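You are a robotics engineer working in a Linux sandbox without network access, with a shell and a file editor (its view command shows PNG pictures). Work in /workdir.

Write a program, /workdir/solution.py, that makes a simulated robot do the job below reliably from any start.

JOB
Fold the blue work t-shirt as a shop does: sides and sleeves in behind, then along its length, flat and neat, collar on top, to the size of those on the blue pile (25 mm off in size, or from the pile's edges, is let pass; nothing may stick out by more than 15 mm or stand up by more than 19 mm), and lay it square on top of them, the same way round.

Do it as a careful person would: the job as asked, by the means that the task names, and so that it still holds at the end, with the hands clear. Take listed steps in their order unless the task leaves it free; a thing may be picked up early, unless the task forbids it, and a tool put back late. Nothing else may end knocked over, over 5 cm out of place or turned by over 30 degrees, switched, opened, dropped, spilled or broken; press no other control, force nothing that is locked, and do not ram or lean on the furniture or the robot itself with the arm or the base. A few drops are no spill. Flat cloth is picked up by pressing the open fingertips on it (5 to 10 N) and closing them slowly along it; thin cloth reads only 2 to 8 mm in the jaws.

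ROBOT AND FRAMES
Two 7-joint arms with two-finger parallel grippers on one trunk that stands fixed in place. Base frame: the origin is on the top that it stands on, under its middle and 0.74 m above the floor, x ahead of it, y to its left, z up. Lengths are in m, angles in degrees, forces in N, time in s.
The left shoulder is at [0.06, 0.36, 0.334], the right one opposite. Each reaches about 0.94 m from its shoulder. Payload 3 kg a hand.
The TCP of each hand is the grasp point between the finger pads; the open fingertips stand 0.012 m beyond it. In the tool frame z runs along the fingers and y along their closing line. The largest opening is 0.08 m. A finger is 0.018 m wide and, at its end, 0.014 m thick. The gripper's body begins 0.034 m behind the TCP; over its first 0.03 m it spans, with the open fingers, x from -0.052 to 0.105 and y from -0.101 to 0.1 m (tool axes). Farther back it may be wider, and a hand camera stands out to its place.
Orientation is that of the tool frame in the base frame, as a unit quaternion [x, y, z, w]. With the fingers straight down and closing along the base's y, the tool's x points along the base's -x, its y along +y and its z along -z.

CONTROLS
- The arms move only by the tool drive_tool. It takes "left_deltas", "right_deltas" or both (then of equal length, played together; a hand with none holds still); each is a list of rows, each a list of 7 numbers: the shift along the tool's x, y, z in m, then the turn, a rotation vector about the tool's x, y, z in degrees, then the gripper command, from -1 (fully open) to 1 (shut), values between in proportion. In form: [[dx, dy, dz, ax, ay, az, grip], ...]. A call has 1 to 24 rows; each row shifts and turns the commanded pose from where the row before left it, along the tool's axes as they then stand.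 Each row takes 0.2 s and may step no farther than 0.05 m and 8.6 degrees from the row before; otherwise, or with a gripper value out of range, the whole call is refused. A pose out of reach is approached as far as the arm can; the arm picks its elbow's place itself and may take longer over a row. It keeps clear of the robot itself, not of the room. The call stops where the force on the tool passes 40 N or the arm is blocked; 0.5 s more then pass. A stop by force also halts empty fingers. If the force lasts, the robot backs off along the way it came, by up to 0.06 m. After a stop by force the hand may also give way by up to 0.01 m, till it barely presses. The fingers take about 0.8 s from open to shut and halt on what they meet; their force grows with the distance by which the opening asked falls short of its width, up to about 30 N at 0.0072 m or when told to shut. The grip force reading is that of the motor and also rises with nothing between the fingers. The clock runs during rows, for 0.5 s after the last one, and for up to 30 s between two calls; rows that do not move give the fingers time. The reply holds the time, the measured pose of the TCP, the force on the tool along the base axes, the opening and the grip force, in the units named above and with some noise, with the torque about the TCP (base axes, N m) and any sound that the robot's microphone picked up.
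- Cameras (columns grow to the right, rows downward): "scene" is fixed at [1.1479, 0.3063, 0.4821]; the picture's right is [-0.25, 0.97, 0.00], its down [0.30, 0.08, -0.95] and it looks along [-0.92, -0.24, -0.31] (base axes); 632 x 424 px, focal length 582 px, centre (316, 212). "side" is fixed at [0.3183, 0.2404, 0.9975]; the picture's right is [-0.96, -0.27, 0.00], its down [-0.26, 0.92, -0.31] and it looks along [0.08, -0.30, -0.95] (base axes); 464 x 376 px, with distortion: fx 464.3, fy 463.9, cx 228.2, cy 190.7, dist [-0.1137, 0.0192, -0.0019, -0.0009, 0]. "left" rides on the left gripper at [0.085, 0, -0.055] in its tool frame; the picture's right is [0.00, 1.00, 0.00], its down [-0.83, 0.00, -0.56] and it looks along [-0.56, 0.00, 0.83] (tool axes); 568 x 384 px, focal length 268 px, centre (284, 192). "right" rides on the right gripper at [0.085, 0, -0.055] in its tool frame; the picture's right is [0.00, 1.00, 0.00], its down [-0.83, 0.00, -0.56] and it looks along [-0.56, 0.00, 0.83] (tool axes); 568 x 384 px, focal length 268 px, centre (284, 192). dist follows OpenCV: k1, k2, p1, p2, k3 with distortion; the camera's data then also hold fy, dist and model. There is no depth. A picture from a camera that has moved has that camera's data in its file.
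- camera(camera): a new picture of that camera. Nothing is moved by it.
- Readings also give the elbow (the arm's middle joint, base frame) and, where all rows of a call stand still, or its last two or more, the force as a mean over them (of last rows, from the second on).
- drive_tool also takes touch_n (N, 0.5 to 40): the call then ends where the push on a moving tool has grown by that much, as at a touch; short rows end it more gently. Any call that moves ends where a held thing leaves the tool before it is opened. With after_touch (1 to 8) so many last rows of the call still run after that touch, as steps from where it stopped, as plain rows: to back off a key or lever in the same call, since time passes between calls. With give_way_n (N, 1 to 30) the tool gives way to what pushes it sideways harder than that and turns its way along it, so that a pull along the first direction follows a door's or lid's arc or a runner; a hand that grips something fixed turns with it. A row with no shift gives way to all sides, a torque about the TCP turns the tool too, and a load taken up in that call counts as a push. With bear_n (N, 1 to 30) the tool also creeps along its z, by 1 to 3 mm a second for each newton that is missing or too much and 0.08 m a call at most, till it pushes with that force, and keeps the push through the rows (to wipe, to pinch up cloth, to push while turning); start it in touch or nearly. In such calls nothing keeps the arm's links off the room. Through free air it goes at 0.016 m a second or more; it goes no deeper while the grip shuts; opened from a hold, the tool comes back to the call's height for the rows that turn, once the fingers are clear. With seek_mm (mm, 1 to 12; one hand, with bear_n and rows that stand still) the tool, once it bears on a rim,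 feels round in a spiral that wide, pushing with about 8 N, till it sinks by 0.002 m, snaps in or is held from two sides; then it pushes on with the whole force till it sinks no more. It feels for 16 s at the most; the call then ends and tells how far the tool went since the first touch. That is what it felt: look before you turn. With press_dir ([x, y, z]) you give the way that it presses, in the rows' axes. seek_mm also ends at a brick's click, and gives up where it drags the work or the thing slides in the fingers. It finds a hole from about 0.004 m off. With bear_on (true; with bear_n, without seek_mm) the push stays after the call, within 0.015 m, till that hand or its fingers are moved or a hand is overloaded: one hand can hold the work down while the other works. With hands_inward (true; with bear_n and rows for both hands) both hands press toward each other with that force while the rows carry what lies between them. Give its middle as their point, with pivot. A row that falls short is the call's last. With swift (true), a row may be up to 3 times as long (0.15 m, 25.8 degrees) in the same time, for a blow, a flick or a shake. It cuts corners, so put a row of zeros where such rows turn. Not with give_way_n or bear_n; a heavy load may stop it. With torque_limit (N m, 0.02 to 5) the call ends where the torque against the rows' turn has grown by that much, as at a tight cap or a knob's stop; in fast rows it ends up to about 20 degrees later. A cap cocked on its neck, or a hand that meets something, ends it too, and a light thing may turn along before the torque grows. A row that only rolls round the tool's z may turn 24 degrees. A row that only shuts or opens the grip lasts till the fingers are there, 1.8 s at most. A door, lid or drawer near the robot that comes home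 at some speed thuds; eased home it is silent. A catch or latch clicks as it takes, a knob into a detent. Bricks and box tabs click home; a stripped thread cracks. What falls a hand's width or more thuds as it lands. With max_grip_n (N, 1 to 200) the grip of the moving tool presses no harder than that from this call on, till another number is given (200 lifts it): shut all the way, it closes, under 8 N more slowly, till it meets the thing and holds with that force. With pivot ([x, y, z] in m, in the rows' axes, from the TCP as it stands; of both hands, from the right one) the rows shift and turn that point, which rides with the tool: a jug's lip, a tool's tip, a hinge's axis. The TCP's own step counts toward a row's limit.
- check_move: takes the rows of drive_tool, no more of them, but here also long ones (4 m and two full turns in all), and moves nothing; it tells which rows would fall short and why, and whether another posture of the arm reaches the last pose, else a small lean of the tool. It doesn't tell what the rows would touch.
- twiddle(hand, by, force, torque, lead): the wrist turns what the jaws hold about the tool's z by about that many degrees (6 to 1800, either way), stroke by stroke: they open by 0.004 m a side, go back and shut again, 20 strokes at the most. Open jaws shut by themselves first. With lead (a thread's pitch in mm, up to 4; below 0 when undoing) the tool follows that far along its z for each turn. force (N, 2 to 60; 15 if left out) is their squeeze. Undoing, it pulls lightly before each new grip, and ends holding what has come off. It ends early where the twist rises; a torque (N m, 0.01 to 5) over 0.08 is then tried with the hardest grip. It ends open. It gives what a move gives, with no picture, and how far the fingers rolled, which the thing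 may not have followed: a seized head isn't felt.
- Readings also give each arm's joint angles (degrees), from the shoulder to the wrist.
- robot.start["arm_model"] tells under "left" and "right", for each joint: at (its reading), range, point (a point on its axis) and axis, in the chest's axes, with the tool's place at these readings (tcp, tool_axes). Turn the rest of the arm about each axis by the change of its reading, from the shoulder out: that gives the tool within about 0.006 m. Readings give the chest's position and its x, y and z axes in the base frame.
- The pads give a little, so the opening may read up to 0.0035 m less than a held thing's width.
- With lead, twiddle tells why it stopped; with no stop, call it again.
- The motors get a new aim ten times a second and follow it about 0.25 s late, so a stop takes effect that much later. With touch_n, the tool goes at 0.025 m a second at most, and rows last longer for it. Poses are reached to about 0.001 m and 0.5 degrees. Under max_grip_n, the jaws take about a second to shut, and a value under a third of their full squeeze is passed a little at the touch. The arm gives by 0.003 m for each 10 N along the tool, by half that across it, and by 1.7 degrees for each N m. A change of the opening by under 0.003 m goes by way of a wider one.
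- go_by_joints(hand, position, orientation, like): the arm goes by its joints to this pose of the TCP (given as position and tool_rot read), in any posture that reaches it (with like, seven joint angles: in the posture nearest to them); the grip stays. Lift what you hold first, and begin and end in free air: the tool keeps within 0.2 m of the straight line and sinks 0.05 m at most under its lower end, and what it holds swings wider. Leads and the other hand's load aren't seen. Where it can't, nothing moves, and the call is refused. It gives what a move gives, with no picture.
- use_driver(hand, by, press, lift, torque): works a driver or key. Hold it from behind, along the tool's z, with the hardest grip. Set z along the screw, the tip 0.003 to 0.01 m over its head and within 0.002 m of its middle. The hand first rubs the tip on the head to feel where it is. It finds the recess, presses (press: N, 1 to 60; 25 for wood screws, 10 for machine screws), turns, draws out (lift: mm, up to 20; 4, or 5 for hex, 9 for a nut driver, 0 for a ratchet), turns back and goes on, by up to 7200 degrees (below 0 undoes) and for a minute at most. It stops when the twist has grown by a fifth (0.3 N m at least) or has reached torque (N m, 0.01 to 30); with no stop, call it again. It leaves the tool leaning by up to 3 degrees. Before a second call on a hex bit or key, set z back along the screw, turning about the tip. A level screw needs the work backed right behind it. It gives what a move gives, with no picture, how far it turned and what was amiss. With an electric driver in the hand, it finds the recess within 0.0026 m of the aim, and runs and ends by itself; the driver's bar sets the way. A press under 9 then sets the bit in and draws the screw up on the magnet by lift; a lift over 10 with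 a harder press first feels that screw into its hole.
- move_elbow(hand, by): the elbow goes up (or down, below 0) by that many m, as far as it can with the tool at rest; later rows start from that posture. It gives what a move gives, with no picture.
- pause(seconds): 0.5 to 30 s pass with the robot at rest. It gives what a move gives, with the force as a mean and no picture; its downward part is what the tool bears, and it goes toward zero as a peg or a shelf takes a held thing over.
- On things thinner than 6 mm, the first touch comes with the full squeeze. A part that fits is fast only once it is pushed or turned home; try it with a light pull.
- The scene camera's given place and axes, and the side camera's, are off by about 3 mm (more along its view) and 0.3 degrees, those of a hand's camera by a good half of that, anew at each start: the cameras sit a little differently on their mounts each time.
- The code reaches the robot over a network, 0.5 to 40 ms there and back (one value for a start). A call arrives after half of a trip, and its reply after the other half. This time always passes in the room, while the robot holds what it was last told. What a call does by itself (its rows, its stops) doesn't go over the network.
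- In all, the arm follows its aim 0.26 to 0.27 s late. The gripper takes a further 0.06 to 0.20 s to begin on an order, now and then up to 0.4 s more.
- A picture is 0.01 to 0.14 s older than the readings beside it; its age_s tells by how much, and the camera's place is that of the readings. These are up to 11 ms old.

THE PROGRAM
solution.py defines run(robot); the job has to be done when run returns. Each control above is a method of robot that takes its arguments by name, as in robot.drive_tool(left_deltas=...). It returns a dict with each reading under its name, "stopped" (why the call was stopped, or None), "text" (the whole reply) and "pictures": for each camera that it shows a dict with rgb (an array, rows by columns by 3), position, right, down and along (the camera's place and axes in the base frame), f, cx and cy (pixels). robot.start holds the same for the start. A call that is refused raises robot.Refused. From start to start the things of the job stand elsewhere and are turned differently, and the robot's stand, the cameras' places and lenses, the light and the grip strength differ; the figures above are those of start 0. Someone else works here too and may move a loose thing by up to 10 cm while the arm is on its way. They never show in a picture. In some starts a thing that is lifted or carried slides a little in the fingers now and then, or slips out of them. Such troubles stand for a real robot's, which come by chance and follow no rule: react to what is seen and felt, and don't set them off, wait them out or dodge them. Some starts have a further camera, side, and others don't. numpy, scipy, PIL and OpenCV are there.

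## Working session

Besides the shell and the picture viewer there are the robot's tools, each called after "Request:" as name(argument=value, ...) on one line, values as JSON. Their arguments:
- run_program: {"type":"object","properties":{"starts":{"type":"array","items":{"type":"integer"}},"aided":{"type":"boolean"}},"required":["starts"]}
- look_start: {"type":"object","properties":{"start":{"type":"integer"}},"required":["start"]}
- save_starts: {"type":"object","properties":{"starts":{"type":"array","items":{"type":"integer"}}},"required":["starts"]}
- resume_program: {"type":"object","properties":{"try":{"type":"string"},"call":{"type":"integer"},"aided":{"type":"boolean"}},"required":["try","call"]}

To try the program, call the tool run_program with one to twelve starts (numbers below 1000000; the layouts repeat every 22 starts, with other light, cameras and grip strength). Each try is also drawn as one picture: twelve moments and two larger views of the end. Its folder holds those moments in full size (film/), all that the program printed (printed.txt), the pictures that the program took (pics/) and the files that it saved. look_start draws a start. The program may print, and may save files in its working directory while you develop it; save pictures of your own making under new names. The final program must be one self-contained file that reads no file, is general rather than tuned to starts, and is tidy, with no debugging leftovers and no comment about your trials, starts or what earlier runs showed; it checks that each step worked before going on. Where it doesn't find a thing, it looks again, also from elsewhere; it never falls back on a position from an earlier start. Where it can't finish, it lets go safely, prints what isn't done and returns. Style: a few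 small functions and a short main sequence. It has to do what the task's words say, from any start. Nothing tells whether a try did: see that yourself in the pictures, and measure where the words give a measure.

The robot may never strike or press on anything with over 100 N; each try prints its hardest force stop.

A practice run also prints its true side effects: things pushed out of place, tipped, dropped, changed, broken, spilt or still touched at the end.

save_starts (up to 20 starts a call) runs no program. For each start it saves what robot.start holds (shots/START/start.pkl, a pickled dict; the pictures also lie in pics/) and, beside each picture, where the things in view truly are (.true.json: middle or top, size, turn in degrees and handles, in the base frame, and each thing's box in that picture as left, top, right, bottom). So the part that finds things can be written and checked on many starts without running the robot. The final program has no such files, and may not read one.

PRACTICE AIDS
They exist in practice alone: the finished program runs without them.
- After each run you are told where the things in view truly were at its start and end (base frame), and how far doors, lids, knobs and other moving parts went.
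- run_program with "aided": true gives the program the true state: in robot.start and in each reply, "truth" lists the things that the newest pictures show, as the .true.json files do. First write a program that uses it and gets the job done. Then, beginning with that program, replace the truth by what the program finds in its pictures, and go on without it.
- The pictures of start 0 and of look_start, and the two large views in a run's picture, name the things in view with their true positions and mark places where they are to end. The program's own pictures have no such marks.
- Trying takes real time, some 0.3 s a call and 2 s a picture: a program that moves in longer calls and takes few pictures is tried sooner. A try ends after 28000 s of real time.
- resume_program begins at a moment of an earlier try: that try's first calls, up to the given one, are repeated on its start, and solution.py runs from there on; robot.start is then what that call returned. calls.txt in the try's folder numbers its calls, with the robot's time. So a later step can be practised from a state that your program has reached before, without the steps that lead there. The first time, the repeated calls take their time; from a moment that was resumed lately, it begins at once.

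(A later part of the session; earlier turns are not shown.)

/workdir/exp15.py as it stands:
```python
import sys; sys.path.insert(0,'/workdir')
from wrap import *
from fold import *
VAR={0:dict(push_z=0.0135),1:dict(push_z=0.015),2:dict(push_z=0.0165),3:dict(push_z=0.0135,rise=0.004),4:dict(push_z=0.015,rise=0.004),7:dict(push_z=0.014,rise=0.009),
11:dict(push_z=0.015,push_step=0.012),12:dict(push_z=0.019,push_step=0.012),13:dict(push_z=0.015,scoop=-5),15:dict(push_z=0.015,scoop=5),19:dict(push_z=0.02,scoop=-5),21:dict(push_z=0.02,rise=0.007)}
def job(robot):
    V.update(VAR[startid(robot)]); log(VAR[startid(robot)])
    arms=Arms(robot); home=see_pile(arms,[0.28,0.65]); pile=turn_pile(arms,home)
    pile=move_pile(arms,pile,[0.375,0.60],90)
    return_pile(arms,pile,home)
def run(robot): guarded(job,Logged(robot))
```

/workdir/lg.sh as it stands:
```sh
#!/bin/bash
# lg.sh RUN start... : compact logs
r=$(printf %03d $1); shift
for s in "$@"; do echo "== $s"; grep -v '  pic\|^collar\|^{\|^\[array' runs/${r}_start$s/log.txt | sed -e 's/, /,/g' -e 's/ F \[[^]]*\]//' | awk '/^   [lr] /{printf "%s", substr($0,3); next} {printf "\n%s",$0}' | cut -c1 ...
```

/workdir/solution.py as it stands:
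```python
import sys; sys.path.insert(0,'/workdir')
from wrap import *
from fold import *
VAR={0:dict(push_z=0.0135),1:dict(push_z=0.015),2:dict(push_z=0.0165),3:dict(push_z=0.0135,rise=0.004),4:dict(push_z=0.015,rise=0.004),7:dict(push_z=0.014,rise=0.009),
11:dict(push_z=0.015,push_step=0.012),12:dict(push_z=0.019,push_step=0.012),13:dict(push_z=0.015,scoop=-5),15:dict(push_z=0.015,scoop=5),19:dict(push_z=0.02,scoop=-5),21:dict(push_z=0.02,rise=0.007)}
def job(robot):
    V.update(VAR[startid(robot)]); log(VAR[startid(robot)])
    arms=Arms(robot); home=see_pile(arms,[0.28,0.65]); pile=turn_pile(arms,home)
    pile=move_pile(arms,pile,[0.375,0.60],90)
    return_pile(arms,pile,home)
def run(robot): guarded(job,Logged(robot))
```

```bash
cd /workdir && cat runs/020_start1/printed.txt | head; cat runs/020_start1/log.txt | cut -c1-150; ./lg.sh 16 0 | tail -5; cat runs/020_start12/log.txt | grep 'pic' | cut -c1-150
```

```text
{'push_z': 0.015}
[1 2s 2.2] see_pile:273 J l[0.41,0.65,0.48] F w80.2 q[-35,0,4,96,-18,113,-34]
  pic 0 left see_pile:274
    box [0.271 0.693] 14.035 0.353 0.281
[3 4s 5.0] push:308 J l[0.446,0.552,0.14] F w80.2 q[-31,2,5,150,0,28,-102]
[4 7s 7.0] push:309  l[0.446,0.552,0.015] F w55.9 q[-26,24,0,147,0,9,-103]
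[5 11s 10.2] push:311  l[0.424,0.79,0.016] F w55.9 q[-41,36,-8,122,12,23,-92]
[6 15s 13.1] push:311  l[0.328,0.924,0.014] F w55.9 q[-50,44,-15,107,19,31,-77]
[7 16s 14.6] push:314  l[0.329,0.924,0.141] F w55.9 q[-47,29,-19,110,14,43,-74]
[8 18s 16.9] see_pile:273 J l[0.32,0.68,0.48] F w55.9 q[-34,-11,-4,108,-22,109,-40]
  pic 1 left see_pile:274
    box [0.126 0.801] 75.726 0.358 0.282
[10 22s 20.1] push:308 J l[-0.049,0.845,0.14] F w55.9 q[-103,10,0,138,0,32,63]
[11 23s 22.1] push:309  l[-0.049,0.845,0.014] F w79.9 q[-103,29,0,135,-1,15,65]
[12 29s 25.6] push:311  l[0.187,0.75,0.015] F w79.9 q[-68,22,-2,151,7,7,101]
    ! stopped in row 16 (left hand): the force on the tool passed its limit at 40 N (the readings are from after the stop); the commande
[13 30s 27.1] push:314  l[0.185,0.75,0.138] F w79.9 q[-62,-1,-10,155,-1,27,108]
[14 33s 31.2] see_pile:273 J l[0.505,0.68,0.48] F w79.9 q[-31,20,3,69,-19,121,-33]
  pic 2 left see_pile:274
    box [0.339 0.759] 89.754 0.354 0.278
[16 37s 35.1] push:308 J l[0.161,0.833,0.14] F w79.9 q[-72,8,-6,141,2,31,100]
[17 39s 37.0] push:309  l[0.161,0.833,0.015] F w79.9 q[-75,28,-2,138,4,14,99]
[18 41s 39.0] push:311  l[0.198,0.814,0.015] F w79.9 q[-66,28,-5,139,10,14,100]
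[19 42s 40.5] push:314  l[0.195,0.813,0.14] F w79.9 q[-61,7,-12,143,4,30,104]
[20 46s 44.5] see_pile:273 J l[0.505,0.68,0.48] F w79.9 q[-28,20,0,69,-18,120,-34]
  pic 3 left see_pile:274
    box [0.369 0.749] 91.102 0.355 0.277
[22 49s 48.0] push:308 J l[0.361,0.972,0.139] F w79.9 q[-64,36,0,96,0,48,-152]
[23 51s 50.0] push:309  l[0.361,0.973,0.016] F w79.9 q[-64,50,1,93,-1,38,-152]
[24 55s 52.9] push:311  l[0.371,0.822,0.016] F w79.9 q[-58,35,2,123,-2,22,-144]
[25 56s 54.4] push:314  l[0.37,0.821,0.138] F w79.9 q[-57,18,1,126,-1,36,-145]
[26 59s 58.0] see_pile:273 J l[0.505,0.6,0.48] F w79.9 q[-23,12,1,79,-14,120,-26]
  pic 4 left see_pile:274
    box [0.381 0.616] 92.041 0.355 0.277
[28 63s 61.3] push:308 J l[0.383,0.396,0.14] F w79.9 q[-5,-14,-1,169,-1,27,-94]
[29 78s 63.2] push:309  l[0.362,0.392,0.016] F w79.9 q[-7,16,2,168,6,-3,-99]
[30 101s 66.0] push:311  l[0.325,0.578,0.016] F w79.9 q[-42,18,-1,162,-16,0,-129]
    ! stopped in row 12 (left hand): the force on the tool passed its limit at 40 N (the readings are from after the stop); the commande
[31 103s 67.5] push:314  l[0.325,0.577,0.141] F w79.9 q[-57,-12,20,166,10,26,-155]
[32 106s 71.2] see_pile:273 J l[0.52,0.68,0.48] F w79.9 q[-29,24,2,63,-18,123,-33]
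  pic 5 left see_pile:274
    box [0.402 0.768] 76.824 0.356 0.278
[34 110s 74.8] push:308 J l[0.356,0.55,0.14] F w79.9 q[-32,-10,-1,165,0,25,-136]
[35 112s 76.7] push:309  l[0.355,0.55,0.016] F w79.9 q[-32,19,0,161,0,1,-136]
[36 115s 78.9] push:311  l[0.345,0.615,0.014] F w79.9 q[-45,21,2,156,-5,3,-146]
[37 116s 80.4] push:314  l[0.345,0.613,0.14] F w79.9 q[-47,-6,6,160,1,26,-150]
[38 119s 83.9] see_pile:273 J l[0.52,0.68,0.48] F w79.9 q[-27,24,-1,63,-18,122,-34]
  pic 6 left see_pile:274
    box [0.417 0.819] 71.192 0.357 0.278
[40 123s 87.6] push:308 J l[0.575,1.001,0.14] F w79.9 q[-52,55,0,67,-1,39,-160]
[41 125s 89.3] push:309  l[0.576,1.001,0.03] F w59.0 q[-52,68,1,61,-2,34,-160]
[42 132s 94.1] push:311  l[0.512,0.675,0.015] F w59.0 q[-47,35,10,124,-15,22,-187]
[43 133s 95.6] push:314  l[0.512,0.677,0.141] F w59.0 q[-52,18,17,127,-8,36,-191]
[44 137s 99.9] see_pile:273 J l[0.401,0.68,0.48] F w59.0 q[-36,1,2,95,-20,112,-37]
  pic 7 left see_pile:274
    box [0.279 0.687] 30.183 0.352 0.277
  File "/workdir/stages2.py",line 15,in follow
    s.log('stopped'); raise Abort()
                      ^^^^^^^^^^^^^
stages2.Abort

  pic 0 left see_pile:274
  pic 1 left see_pile:274
  pic 2 left see_pile:274
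  pic 3 left see_pile:274
  pic 4 left see_pile:274
  pic 5 left see_pile:274
  pic 6 left see_pile:274
```

```bash
cd /workdir; ls; wc -l fold.py wrap.py exp15.py kmock.py; cat fold.py
```

```text
__pycache__
crop.py
exp10.py
exp12.py
exp13.py
exp14.py
exp15.py
fitk.py
fold.py
hm.py
ids.txt
kin.py
kmock.py
lg.sh
lib.py
mock.py
ms.py
pick.py
pics
runs
see.py
sheet.py
sheet0.py
shots
solution.py
stages.py
stages2.py
stages3.py
start0
t.py
tv.py
vis.py
wrap.py
  529 fold.py
   47 wrap.py
   11 exp15.py
   48 kmock.py
  635 total
import re
from collections import namedtuple

import cv2
import numpy as np
from scipy import ndimage as ndi
from scipy.spatial.transform import Rotation as Rot

V = dict(hem_gap=0.06, hem_in=0.022, hem_off=0.105, hem_min=0.0037, h_collar=0.295, h_hem=0.255, yc=-0.08,
         m_in=0.025, m_gap=0.06, m_force=6, Lc=0.385, m_swing=0, m_rel='follow', m_up=0.01, m_end=0.0,
         e_in=0.015, e_gap=0.06, e_side=0.03, e_z=0.11, e_rel='follow', e_swing=10, e_force=6, back=True, push_z=0.015, rise=0, scoop=0, push_step=0.02)

HANDS = ('left', 'right')
SIDE = {'left': 1, 'right': -1}
BASE = {'left': np.array([0.06, 0.36]), 'right': np.array([0.06, -0.36])}
DOWN = Rot.from_quat([0, 1, 0, 0])
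OPEN, SHUT = 0.08, 0.0
PILE_TOP = 0.039
CELL, CORNER, GRID = 0.002, np.array([-0.25, -0.7]), (500, 950)

Box = namedtuple('Box', 'centre heading length width')


class Trouble(Exception):
    """A step did not work."""


# ---------------------------------------------------------------- poses and motion

def unit(heading):
    return np.array([np.cos(np.radians(heading)), np.sin(np.radians(heading))])


def axes(heading):
    """Rows: along the heading, and to its left."""
    return np.array([unit(heading), unit(heading + 90)])


def bearing(v):
    return np.degrees(np.arctan2(v[1], v[0]))


def pose(xy, z, yaw, swing=(0, 0), gap=SHUT):
    """Place, yaw (the camera is on the side opposite to it), swing of the fingertips toward x and y, jaw gap."""
    return np.array([xy[0], xy[1], z, yaw, swing[0], swing[1], gap], float)


def shifted(p, dx=0.0, dy=0.0, dz=0.0, gap=None):
    return np.r_[p[:3] + [dx, dy, dz], p[3:6], p[6] if gap is None else gap]


def looking(xy, z, yaw, gap=OPEN):
    """The pose in which the hand's camera looks straight down."""
    return pose(xy, z, yaw, -34 * unit(yaw), gap)


def rotation(p):
    p = np.asarray(p)
    swing = np.stack([p[..., 5], -p[..., 4], 0 * p[..., 3]], -1)
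    yaw = p[..., 3:4] * [0, 0, 1]
    return Rot.from_rotvec(swing, degrees=True) * Rot.from_rotvec(yaw, degrees=True) * DOWN


def grip(gap):
    return float(np.clip(1 - gap / 0.04, -1, 1))


def sample(ways, step):
    """Cuts the hands' ways (equally many poses each) into rows that start and end gently."""
    count = len(next(iter(ways.values())))

    def at(way, t):
        poses = np.stack([np.interp(t, range(count), column) for column in way.T], 1)
        poses[:, 6] = way[np.ceil(t - 1e-9).astype(int), 6]
        return poses

    fine = np.linspace(0, count - 1, 12 * count)
    cost = np.full(len(fine) - 1, 1e-5)
    for way in ways.values():
        poses = at(way, fine)
        turns = rotation(poses)
        cost = np.maximum(cost, np.linalg.norm(np.diff(poses[:, :3], axis=0), axis=1) / step)
        cost = np.maximum(cost, np.degrees((turns[:-1].inv() * turns[1:]).magnitude()) / 8.2)
    total = np.r_[0, np.cumsum(cost)]
    shares = np.cumsum([0.6] + [1] * int(np.ceil(total[-1] - 1.45)) + [0.6, 0.25])
    t = np.interp(shares / shares[-1] * total[-1], total, fine)
    return {hand: at(way, t) for hand, way in ways.items()}


def posture(model, chest, hand, p, shoulder=None):
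    """Joint angles for a pose, with the upper arm untwisted or else with this angle of the first joint."""
    azimuth = bearing(p[:2] - BASE[hand])
    first = -SIDE[hand] * azimuth if shoulder is None else shoulder
    angles = np.array([first, 0, -SIDE[hand] * azimuth - first, 130, 0, 50, SIDE[hand] * (p[3] - azimuth)])
    free = np.arange(7) != (2 if shoulder is None else 0)
    for _ in range(30):
        turn, shift, joints = Rot.identity(), chest, []
        for point, axis, angle in zip(model['point'], model['axis'], np.radians(angles - model['at'])):
            joints.append((turn.apply(point) + shift, turn.apply(axis)))
            turn = turn * Rot.from_rotvec(angle * np.array(axis))
            shift = joints[-1][0] - turn.apply(point)
        tcp, tool = turn.apply(model['tcp']) + shift, turn * Rot.from_matrix(np.transpose(model['tool_axes']))
        jacobian = np.array([np.r_[np.cross(axis, tcp - point), axis] for point, axis in joints]).T * free
        error = np.r_[p[:3] - tcp, (rotation(p) * tool.inv()).as_rotvec()]
        change = np.degrees(jacobian.T @ np.linalg.solve(jacobian @ jacobian.T + 1e-4 * np.eye(6), error))
        angles += change * 15 / max(15, abs(change).max())
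        if abs(change).max() < 0.2:
            break
    return np.clip(angles, *np.transpose(model['range']))


class Arms:
    """Moves the hands through poses given in the base frame."""

    def __init__(self, robot):
        self.robot, self.state = robot, robot.start
        self.aim = {h: pose(self.place(h), self.place(h)[2], 0, gap=OPEN) for h in HANDS}

    def place(self, hand):
        return np.array(self.state[hand + '_position'])

    def width(self, hand):
        return self.state[hand + '_width']

    def now(self, hand):
        return np.r_[self.place(hand), self.aim[hand][3:]]

    def rows(self, hand, poses):
        places = np.vstack([self.place(hand), poses[:, :3]])
        turns = Rot.from_quat(np.vstack([self.state[hand + '_tool_rot'], rotation(poses).as_quat()]))
        shifts = turns[:-1].inv().apply(np.diff(places, axis=0))
        angles = (turns[:-1].inv() * turns[1:]).as_rotvec(degrees=True)
        for part, most in ((shifts, 0.0499), (angles, 8.59)):
            part *= most / np.maximum(most, np.linalg.norm(part, axis=1, keepdims=True))
        return np.c_[shifts, angles, [grip(g) for g in poses[:, 6]]].tolist()

    def follow(self, paths, **options):
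        done, count, misses = 0, len(next(iter(paths.values()))), 0
        while done < count:
            size = int(np.ceil((count - done) / np.ceil((count - done) / 24)))
            rows = {h + '_deltas': self.rows(h, path[done:done + size]) for h, path in paths.items()}
            self.state = self.robot.drive_tool(**rows, **options)
            short = re.search(r'out of reach[^\n]*?row (\d+)', self.state['text'])
            done += int(short.group(1)) if short else size
            misses += bool(short)
            self.aim.update({h: path[done - 1] for h, path in paths.items()})
            if self.state['stopped'] and 'touch_n' in options:
                return
            if self.state['stopped'] or misses > 8:
                raise Trouble(self.state['stopped'] or 'a pose is out of reach')

    def go(self, *stages, step=0.047, **options):
        """Each stage gives a pose for every hand that moves."""
        ways = {h: np.array([self.now(h)] + [stage[h] for stage in stages]) for h in stages[0]}
        self.follow(sample(ways, step), **options)

    def one(self, hand, *poses, **options):
        self.go(*({hand: p} for p in poses), **options)

    def by(self, hands, dx=0.0, dy=0.0, dz=0.0, gap=None):
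        return {h: shifted(self.now(h), dx, dy, dz, gap) for h in hands}

    def jaws(self, hands, gaps, **options):
        rows = [[0, 0, 0, 0, 0, 0, grip(g)] for g in gaps]
        self.state = self.robot.drive_tool(**{h + '_deltas': rows for h in hands}, **options)
        for hand in hands:
            self.aim[hand] = shifted(self.aim[hand], gap=gaps[-1])

    def swing_to(self, hand, p, shoulder=None):
        """Goes by the joints into a posture from which the elbow stays clear of the wall."""
        chest = np.array(self.state['chest position'])
        like = posture(self.robot.start['arm_model'][hand], chest, hand, p, shoulder)
        self.state = self.robot.go_by_joints(hand=hand, position=p[:3].tolist(),
                                             orientation=rotation(p).as_quat().tolist(), like=like.tolist())
        self.aim[hand] = shifted(p, gap=self.aim[hand][6])

    def pinch(self, hands, z=0.0165, force=6):
        """Presses the open fingertips on the cloth and closes them along it; gives the thinnest reading."""
        self.go({h: shifted(self.now(h), dz=z - self.place(h)[2]) for h in hands}, step=0.015)
        self.jaws(hands, [self.aim[hands[0]][6]] * 3 + [SHUT], bear_n=force)
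        return min(self.width(h) for h in hands)

    def look(self, hand):
        return self.robot.camera(camera=hand)['pictures'][hand]


# ---------------------------------------------------------------- seeing

def cells(points):
    return np.moveaxis((np.asarray(points) - CORNER) / CELL, -1, 0)


def blue_at(picture, z):
    """Map of the bench: where the picture shows shirt cloth in the plane at height z."""
    rgb = cv2.GaussianBlur(picture['rgb'].astype('f4'), (0, 0), 0.7)
    blueness = (rgb[..., 2] - rgb[..., 0]) / (rgb[..., 2] + rgb[..., 0] + 12)
    frame = np.array([picture[k] for k in ('right', 'down', 'along')])
    to_camera = np.c_[CELL * frame[:, 1], CELL * frame[:, 0], frame @ (np.r_[CORNER, z] - picture['position'])]
    lens = np.array([[picture['f'], 0, picture['cx'] - 0.5], [0, picture['f'], picture['cy'] - 0.5], [0, 0, 1]])
    view = cv2.warpPerspective(blueness, lens @ to_camera, GRID[::-1], flags=cv2.INTER_LINEAR | cv2.WARP_INVERSE_MAP)
    return view > 0.13


def patches(picture, low, high):
    """Shirt-sized blue patches that fill both heights, which cuts off their side faces."""
    masks = [ndi.binary_fill_holes(ndi.binary_closing(blue_at(picture, z))) for z in {low, high}]
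    labels, _ = ndi.label(ndi.binary_opening(np.all(masks, axis=0), iterations=2))
    return [labels == k for k, size in enumerate(np.bincount(labels.ravel())) if k and size * CELL ** 2 > 0.03]


def middle(mask):
    return np.argwhere(mask).mean(0) * CELL + CORNER


def patch_near(picture, point, low, high=None):
    found = patches(picture, low, high or low)
    if not found:
        raise Trouble('no shirt in view')
    return min(found, key=lambda mask: np.linalg.norm(middle(mask) - point))


def outline(mask):
    points = max(cv2.findContours(mask.astype('u1'), cv2.RETR_EXTERNAL, cv2.CHAIN_APPROX_NONE)[0], key=len)
    return ndi.gaussian_filter1d(points[:, 0, ::-1] * CELL + CORNER, 1, axis=0, mode='wrap')


def edge(mask, point, direction, reach=0.06):
    """The first cloth point on a line through the point, coming along the direction."""
    line = point + np.arange(-reach, reach, 0.0005)[:, None] * direction
    inside = ndi.map_coordinates(mask.astype('f4'), cells(line), order=1) > 0.5
    if not inside.any():
        raise Trouble('the cloth has no edge where it should')
    return line[inside.argmax()]


def box(mask, heading=None):
    """Rectangle from the collar tips to the far end; without a heading to go by, the emptier end is the collar."""
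    points = outline(mask)
    chords = (np.roll(points, 12, axis=0) - points) @ [1, 1j]
    options = np.angle((chords ** 4).sum(), deg=True) / 4 + np.array([-90, 0, 90, 180])
    if heading is None:
        spans = [(points @ unit(a), middle(mask) @ unit(a)) for a in options]
        heading = options[np.argmax([m - t.min() for t, m in spans])]
    heading += min((options - heading + 180) % 360 - 180, key=abs)
    along, across = (points @ axes(heading).T).T
    ends = np.array([np.percentile(along, [0.3, 98]), np.percentile(across, [5, 95])])
    return Box(ends.mean(1) @ axes(heading), heading, *np.diff(ends).ravel())


def find_collar(mask):
    """Fits the line of collar and shoulders: point between the collar tips, heading to the hem, misfit."""
    distance = (ndi.distance_transform_edt(~mask) - ndi.distance_transform_edt(mask)) * CELL
    across = np.linspace(-0.19, 0.19, 51)
    drop = np.interp(abs(across), [0, 0.03, 0.055, 0.076, 0.092, 0.2125], [0.022, 0.02, 0.013, 0, 0.013, 0.063])
    line = np.c_[drop, across]

    def fit(origins, heading):
        points = origins[:, None] + np.r_[line, line[::5] + [0.04, 0]] @ axes(heading)
        off = ndi.map_coordinates(distance, cells(points), order=1, cval=1)
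        misfit = np.minimum(abs(off[:, :51]), 0.015).mean(1) + 0.02 * (off[:, 51:] > 0).mean(1)
        return misfit.min(), heading, *origins[misfit.argmin()]

    rim = outline(mask)[::3]
    _, heading, *origin = min(fit(rim - 0.022 * unit(a), a) for a in range(-180, 180, 4))
    around = origin + np.mgrid[-8:9, -8:9].reshape(2, -1).T * 0.001
    misfit, heading, *origin = min(fit(around, a) for a in heading + np.arange(-4, 4.1, 0.5))
    return np.array(origin), heading, misfit


# ---------------------------------------------------------------- the pile

def see_pile(arms, around, heading=None):
    arms.swing_to('left', looking([np.clip(around[0] + 0.13, 0.32, 0.52), min(around[1], 0.68)], 0.48, 0))
    return box(patch_near(arms.look('left'), around, 0.01, PILE_TOP - 0.01), heading)


def hover(hand, p, z):
    """The pose raised to z, and moved out to where the arm need not fold up tight."""
    out = p[:2] - BASE[hand]
    return np.r_[BASE[hand] + out * max(1, 0.325 / np.linalg.norm(out)), z, p[3:]]


def push_way(pile, centre, heading):
    """Poses of two fingertips that steer the pile along one arc to this place and heading."""
    turn = np.radians(heading - pile.heading) or 1e-6
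    chord = (centre - pile.centre) @ [1, 1j]
    travel = (bearing(centre - pile.centre) - np.degrees(turn) / 2 - pile.heading + 135) % 360 - 135
    side = 90 * round(travel / 90)
    yaw = {90: -90, -90: 90}.get(side, -180)
    depth, breadth = np.array([pile.length + 0.02, pile.width + 0.008])[::1 if yaw == -180 else -1] / 2
    bend = 2 * np.sin(turn / 2) / abs(chord)
    skew = np.radians(travel - side)
    offset = np.clip(-0.017 * bend / np.cos(skew) - depth * np.tan(skew), 0.045 - breadth, breadth - 0.045)
    gap = min(OPEN, 2 * (breadth - abs(offset)) - 0.045)
    way = []
    for t, back in [(0, 0.035)] + [(t, 0.009) for t in np.linspace(0, 1, 13)] + [(1, 0.035)]:
        moved = chord * np.expm1(1j * turn * t) / np.expm1(1j * turn)
        facing = pile.heading + np.degrees(turn) * t
        tips = pile.centre + [moved.real, moved.imag] + np.array([-depth - back, offset]) @ axes(facing + side)
        out = tips - BASE['left']
        lean = np.interp(np.linalg.norm(out), [0.25, 0.31, 0.75, 0.82], [-12, 0, 0, 18])
        way.append(pose(tips, V['push_z'] + V['rise'] * t + 0.0008 * abs(lean), facing + yaw, lean * unit(bearing(out)) + V['scoop'] * unit(facing + side), gap))
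    return way


def push(arms, pile, centre, heading):
    start, *way = push_way(pile, np.asarray(centre), heading)
    arms.swing_to('left', hover('left', start, 0.14))
    arms.one('left', shifted(start, dz=0.035), start, step=0.025)
    try:
        arms.one('left', *way, step=V['push_step'])
    except Trouble:
        pass
    arms.one('left', shifted(arms.now('left'), dz=0.03), hover('left', arms.now('left'), 0.14))
    return see_pile(arms, centre, heading)


def move_pile(arms, pile, centre, heading):
    for _ in range(3):
        pile = push(arms, pile, centre, heading)
        if np.linalg.norm(pile.centre - centre) < 0.04:
            break
    return pile


def turn_pile(arms, home):
    """Turns the pile so that its collar points to the right, and leaves it beside the work."""
    radius = 0.125
    turned = home.centre + radius * (unit(90) - unit(home.heading))
    pile = move_pile(arms, home, turned, 90)
    return move_pile(arms, pile, [0.375, min(pile.centre[1], 0.74)], 90)


def halfway(home):
    """Where the pile has passed the arm's foot and can be turned home from its far end."""
    ahead = max(0.41 - home.centre[0], 0.115)
    return home.centre + [ahead, ahead * np.tan(np.radians(37 + home.heading / 2))], 72


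def return_pile(arms, pile, home):
    return move_pile(arms, move_pile(arms, pile, *halfway(home)), home.centre, home.heading + 4)


# ---------------------------------------------------------------- folding

def slide_out(arms):
    """Slides the heap away from the left arm's foot till both shoulders can be reached."""
    arms.swing_to('left', pose([0.5, 0.42], 0.25, -30))
    arms.swing_to('right', looking([0.42, 0.05], 0.45, 0))
    for _ in range(3):
        mask = patch_near(arms.look('right'), [0.33, 0.05], 0.004)
        origin, heading, _ = find_collar(mask)

        def room(slide):
            return np.linalg.norm(origin + np.array([0.045 + slide, 0.135]) @ axes(heading) - BASE['left'])

        if room(0) > 0.30:
            return mask, origin, heading
        slide = next(d for d in np.arange(0, 0.6, 0.005) if room(d) > 0.325) * unit(heading)

        def over(z):
            return {'left': pose(origin + [0.215, 0.11] @ axes(heading), z, heading + 45),
                    'right': pose(origin + [0.16, -0.19] @ axes(heading), z, heading + 70)}

        arms.go(over(0.14), over(0.032))
        for hand in HANDS:
            arms.go(arms.by([hand], dz=-0.022), step=0.005, touch_n=2)
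        arms.go(arms.by(HANDS, *slide), step=0.018, bear_n=3)
        arms.go(arms.by(HANDS, dz=0.08), {'left': pose([0.55, 0.34], 0.16, heading + 45, gap=0.05),
                                          'right': looking([0.40, 0.05], 0.36, 0, 0.05)})
    raise Trouble('the shoulders stay out of reach')


def spread(arms, mask, origin, heading):
    """Hangs the shirt from its shoulders and lays its lower half out; the right hand keeps its shoulder."""
    spots = {h: edge(mask, origin + [0.033, s] @ axes(heading), unit(heading)) + 0.012 * unit(heading)
             for h, s in (('left', 0.15), ('right', -0.135))}
    arms.swing_to('left', pose(spots['left'] + [0.04, 0], 0.13, heading - 90), shoulder=55)
    arms.go(*({h: pose(spots[h] + [dx, 0], z, heading - 90 * SIDE[h], gap=0.05) for h in HANDS}
              for dx, z in ((0.03, 0.1), (0, 0.035))))
    arms.pinch(HANDS)
    half = np.linalg.norm(spots['left'] - spots['right']) / 2

    def both(centre, z, a, left=0, right=0):
        return {h: pose(centre + SIDE[h] * half * unit(a + 90), z, a - 90 * SIDE[h], lean * unit(a))
                for h, lean in (('left', left), ('right', right))}

    top = np.array([0.32, 0.05])
    arms.go(both((spots['left'] + spots['right']) / 2 + [0.05, -0.03], 0.1, heading),
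            both([0.42, 0.04], 0.4, 20, 0, 10), both(top, 0.69, 100, 0, 40))
    arms.jaws(HANDS, [SHUT] * 2)
    arms.go(both(top - 0.07 * unit(100), 0.6, 100, -10, 35), both(top - 0.31 * unit(100), 0.34, 100, -25, 5))
    arms.jaws(['left'], [0.05])
    arms.go({'left': shifted(arms.now('left'), -0.01, 0.04, 0.09), 'right': shifted(arms.now('right'), 0.02, -0.03, -0.02)},
            {'left': looking([0.47, 0.12], 0.40, 0, V['hem_gap']), 'right': pose([0.53, -0.36], 0.22, 180)})


def take_hem(arms):
    """The left hand pinches both layers of the hem, straight below the held shoulder."""
    mask = patch_near(arms.look('left'), [0.35, -0.1], 0.004)
    rim = outline(mask)
    near, far = (rim[np.argmax(rim @ unit(a))] for a in (140, 55))
    spot = (near + far) / 2 + V['hem_off'] * unit(bearing(far - near))
    spot = edge(mask, spot, -unit(100), 0.1) - V['hem_in'] * unit(100)
    arms.one('left', *(pose(spot, z, 10, gap=V['hem_gap']) for z in (0.1, 0.035)))
    for _ in range(3):
        if arms.pinch(['left']) >= V['hem_min']:
            return
        arms.jaws(['left'], [OPEN])
        spot = spot - 0.012 * unit(100)
        arms.one('left', shifted(arms.now('left'), dz=0.025), pose(spot, 0.04, 10, gap=OPEN))
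    arms.pinch(['left'], force=10)


def fold_sides(arms):
    """Lifts the shirt by the line from shoulder to hem and lays it down with both sides underneath."""
    y = V['yc']
    height = {'left': V['h_hem'], 'right': V['h_collar']}

    def line(half, x, z, lean, share=0.0, y=y):
        return {h: pose([x + share * height[h] * (x > 0.22 and z < 0.03), y + SIDE[h] * half], z + share * height[h] * (z == 0 or z > 0.1),
                        90 - 90 * SIDE[h], (-lean, 0)) for h in HANDS}

    def both(half, at):
        return {h: pose([at(height[h])[0], y + SIDE[h] * half], at(height[h])[1], 90 - 90 * SIDE[h], (-at(height[h])[2], 0))
                for h in HANDS}

    left, right = arms.place('left'), arms.place('right')
    half = min(0.28, np.linalg.norm(left - right) / 2)
    arms.go(line(half, 0.52, 0.22, 0, y=(left[1] + right[1]) / 2), line(0.30, 0.50, 0.54, 5))
    arms.go(line(0.35, 0.50, 0.54, 5), step=0.005, touch_n=4)
    half = (arms.place('left')[1] - arms.place('right')[1]) / 2
    near = 0.215
    arms.go(both(half, lambda h: (0.36, h + 0.15, 25)), both(half, lambda h: (near, h, 46)), step=0.04)
    arms.go(both(half, lambda h: (near + 0.46 * h, 0.58 * h, 22)), both(half, lambda h: (near + h - 0.005, 0.022, 0)), step=0.035)
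    arms.go({h: shifted(arms.now(h), dy=0.05 * SIDE[h], gap=0.012) for h in HANDS}, step=0.015)
    arms.go({h: shifted(arms.now(h), 0, 0.015 * SIDE[h], 0.05) for h in HANDS},
            {'left': looking([0.46, y + 0.04], 0.42, 0, V['m_gap']), 'right': pose([0.55, -0.4], 0.2, 180, gap=V['m_gap'])})


def pair(near, far, z, lean=0.0, gap=SHUT):
    """Both hands across the shirt, leaning so that the arms keep clear of each other and of their feet."""
    leftward = np.clip((near[1] - 0.08) / 0.2, 0, 1)
    rightward = np.clip((-0.03 - near[1]) / 0.15, 0, 1)
    return {'right': pose(near, z, 180, (-20 * rightward, 18 * leftward + lean), gap),
            'left': pose(far, z, -180, (-max(20 * rightward, 12 * leftward), -10 * leftward + lean), gap)}


def let_go(arms, kind):
    """Opens both hands while they slide off the fold."""
    if kind == 'follow':
        arms.go(arms.by(HANDS, dy=0.018, gap=0.036), step=0.008)
        arms.go(arms.by(HANDS, dy=0.02, dz=0.015), arms.by(HANDS, dy=0.025, dz=0.06), step=0.025)
    elif kind == 'comb':
        arms.jaws(HANDS, [0.024])
        arms.go(arms.by(HANDS, dy=0.035, dz=0.005), arms.by(HANDS, dy=0.045, dz=0.06), step=0.02)
    else:
        arms.jaws(HANDS, [0.036])
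        arms.go(arms.by(HANDS, dz=0.06), step=0.025)


def fold_length(arms):
    """Lifts the strip where the fold belongs and lays it back with the hem end underneath."""
    mask = patch_near(arms.look('left'), [0.36, V['yc']], 0.008)
    strip = box(mask, 90)
    along, left = axes(strip.heading)
    fold = strip.centre + (V['Lc'] - strip.length / 2) * along
    near, far = (edge(mask, fold + k * strip.width / 2 * left, -k * left) - k * V['m_in'] * left for k in (1, -1))
    above = pair(near, far, 0.15, gap=V['m_gap'])
    arms.swing_to('left', shifted(above['left'], 0.12, 0.1))
    arms.swing_to('right', above['right'])
    arms.go(*(pair(near, far, z, gap=V['m_gap']) for z in (0.09, 0.04)))
    arms.pinch(HANDS, 0.02, V['m_force'])
    tail = strip.length - V['Lc'] - 0.01

    def moved(dy, z, lean=0):
        return pair(near + [0, dy], far + [0, dy], z, lean)

    top = -0.28
    end = top + tail + V['m_end']
    arms.go(moved(top, tail + 0.012 + V['m_up']), step=0.04)
    arms.go(moved(end - 0.9 * tail - 0.01, 0.9 * tail), moved(end, 0.035, -V['m_swing']), step=0.035)
    let_go(arms, V['m_rel'])
    arms.go({'left': pose([0.58, 0.2], 0.15, -180, gap=OPEN), 'right': pose([0.27, -0.05], 0.17, 180, gap=V['e_gap'])},
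            {'left': pose([0.55, 0.42], 0.25, -150, gap=OPEN), 'right': looking([0.28, -0.2], 0.38, 180, V['e_gap'])})
    return box(patch_near(arms.look('right'), [0.36, -0.2], 0.013), 90)


def lay_on_pile(arms, packet, pile):
    """Brings the pile up to the fold, takes the fold by its corners and draws the shirt onto the pile."""
    goal = packet.centre + [0, packet.length / 2 + 0.045 + pile.length / 2]
    push(arms, pile, goal, 90)
    arms.one('right', pose([0.3, -0.3], 0.2, 180, (-20, 0), V['e_gap']))
    arms.swing_to('left', looking([0.38, 0.12], 0.45, -90, V['e_gap']))
    picture = arms.look('left')
    pile = box(patch_near(picture, goal, 0.01, PILE_TOP - 0.01), 90)
    mask = patch_near(picture, packet.centre, 0.013)
    packet = box(mask, 90)
    along, left = axes(packet.heading)
    spots = [edge(mask, packet.centre + packet.length / 2 * along + k * (packet.width / 2 - V['e_side']) * left, -along)
             - V['e_in'] * along for k in (1, -1)]
    goals = [pile.centre + (spot - packet.centre) @ axes(packet.heading).T @ axes(pile.heading) for spot in spots]
    above = pair(*spots, 0.15, gap=V['e_gap'])
    arms.swing_to('left', shifted(above['left'], 0.1, 0.08))
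    arms.go(above, pair(*spots, 0.05, gap=V['e_gap']))
    arms.pinch(HANDS, 0.025, V['e_force'])

    def at(share, z, lean=0):
        return pair(*(a + share * (b - a) for a, b in zip(spots, goals)), z, lean)

    arms.go(at(0.02, 0.07), at(0.15, V['e_z']), at(0.8, V['e_z']), at(1, PILE_TOP + 0.035, -V['e_swing']), step=0.03)
    let_go(arms, V['e_rel'])
    arms.go({'left': pose([0.62, 0.5], 0.2, -180, gap=OPEN), 'right': pose([0.27, 0.2], 0.2, 180, gap=OPEN)},
            {'left': pose([0.6, 0.6], 0.25, -150, gap=OPEN), 'right': looking([0.3, 0.12], 0.4, 180)})
    return box(patch_near(arms.look('right'), pile.centre, 0.004, PILE_TOP + 0.012), 90)


def run(robot):
    arms = Arms(robot)
    home = see_pile(arms, [0.28, 0.65])
    pile = turn_pile(arms, home)
    spread(arms, *slide_out(arms))
    take_hem(arms)
    fold_sides(arms)
    packet = fold_length(arms)
    pile = lay_on_pile(arms, packet, pile)
    if V['back']:
        arms.one('right', pose([0.4, -0.35], 0.3, 180, gap=OPEN))
        return_pile(arms, pile, home)
```

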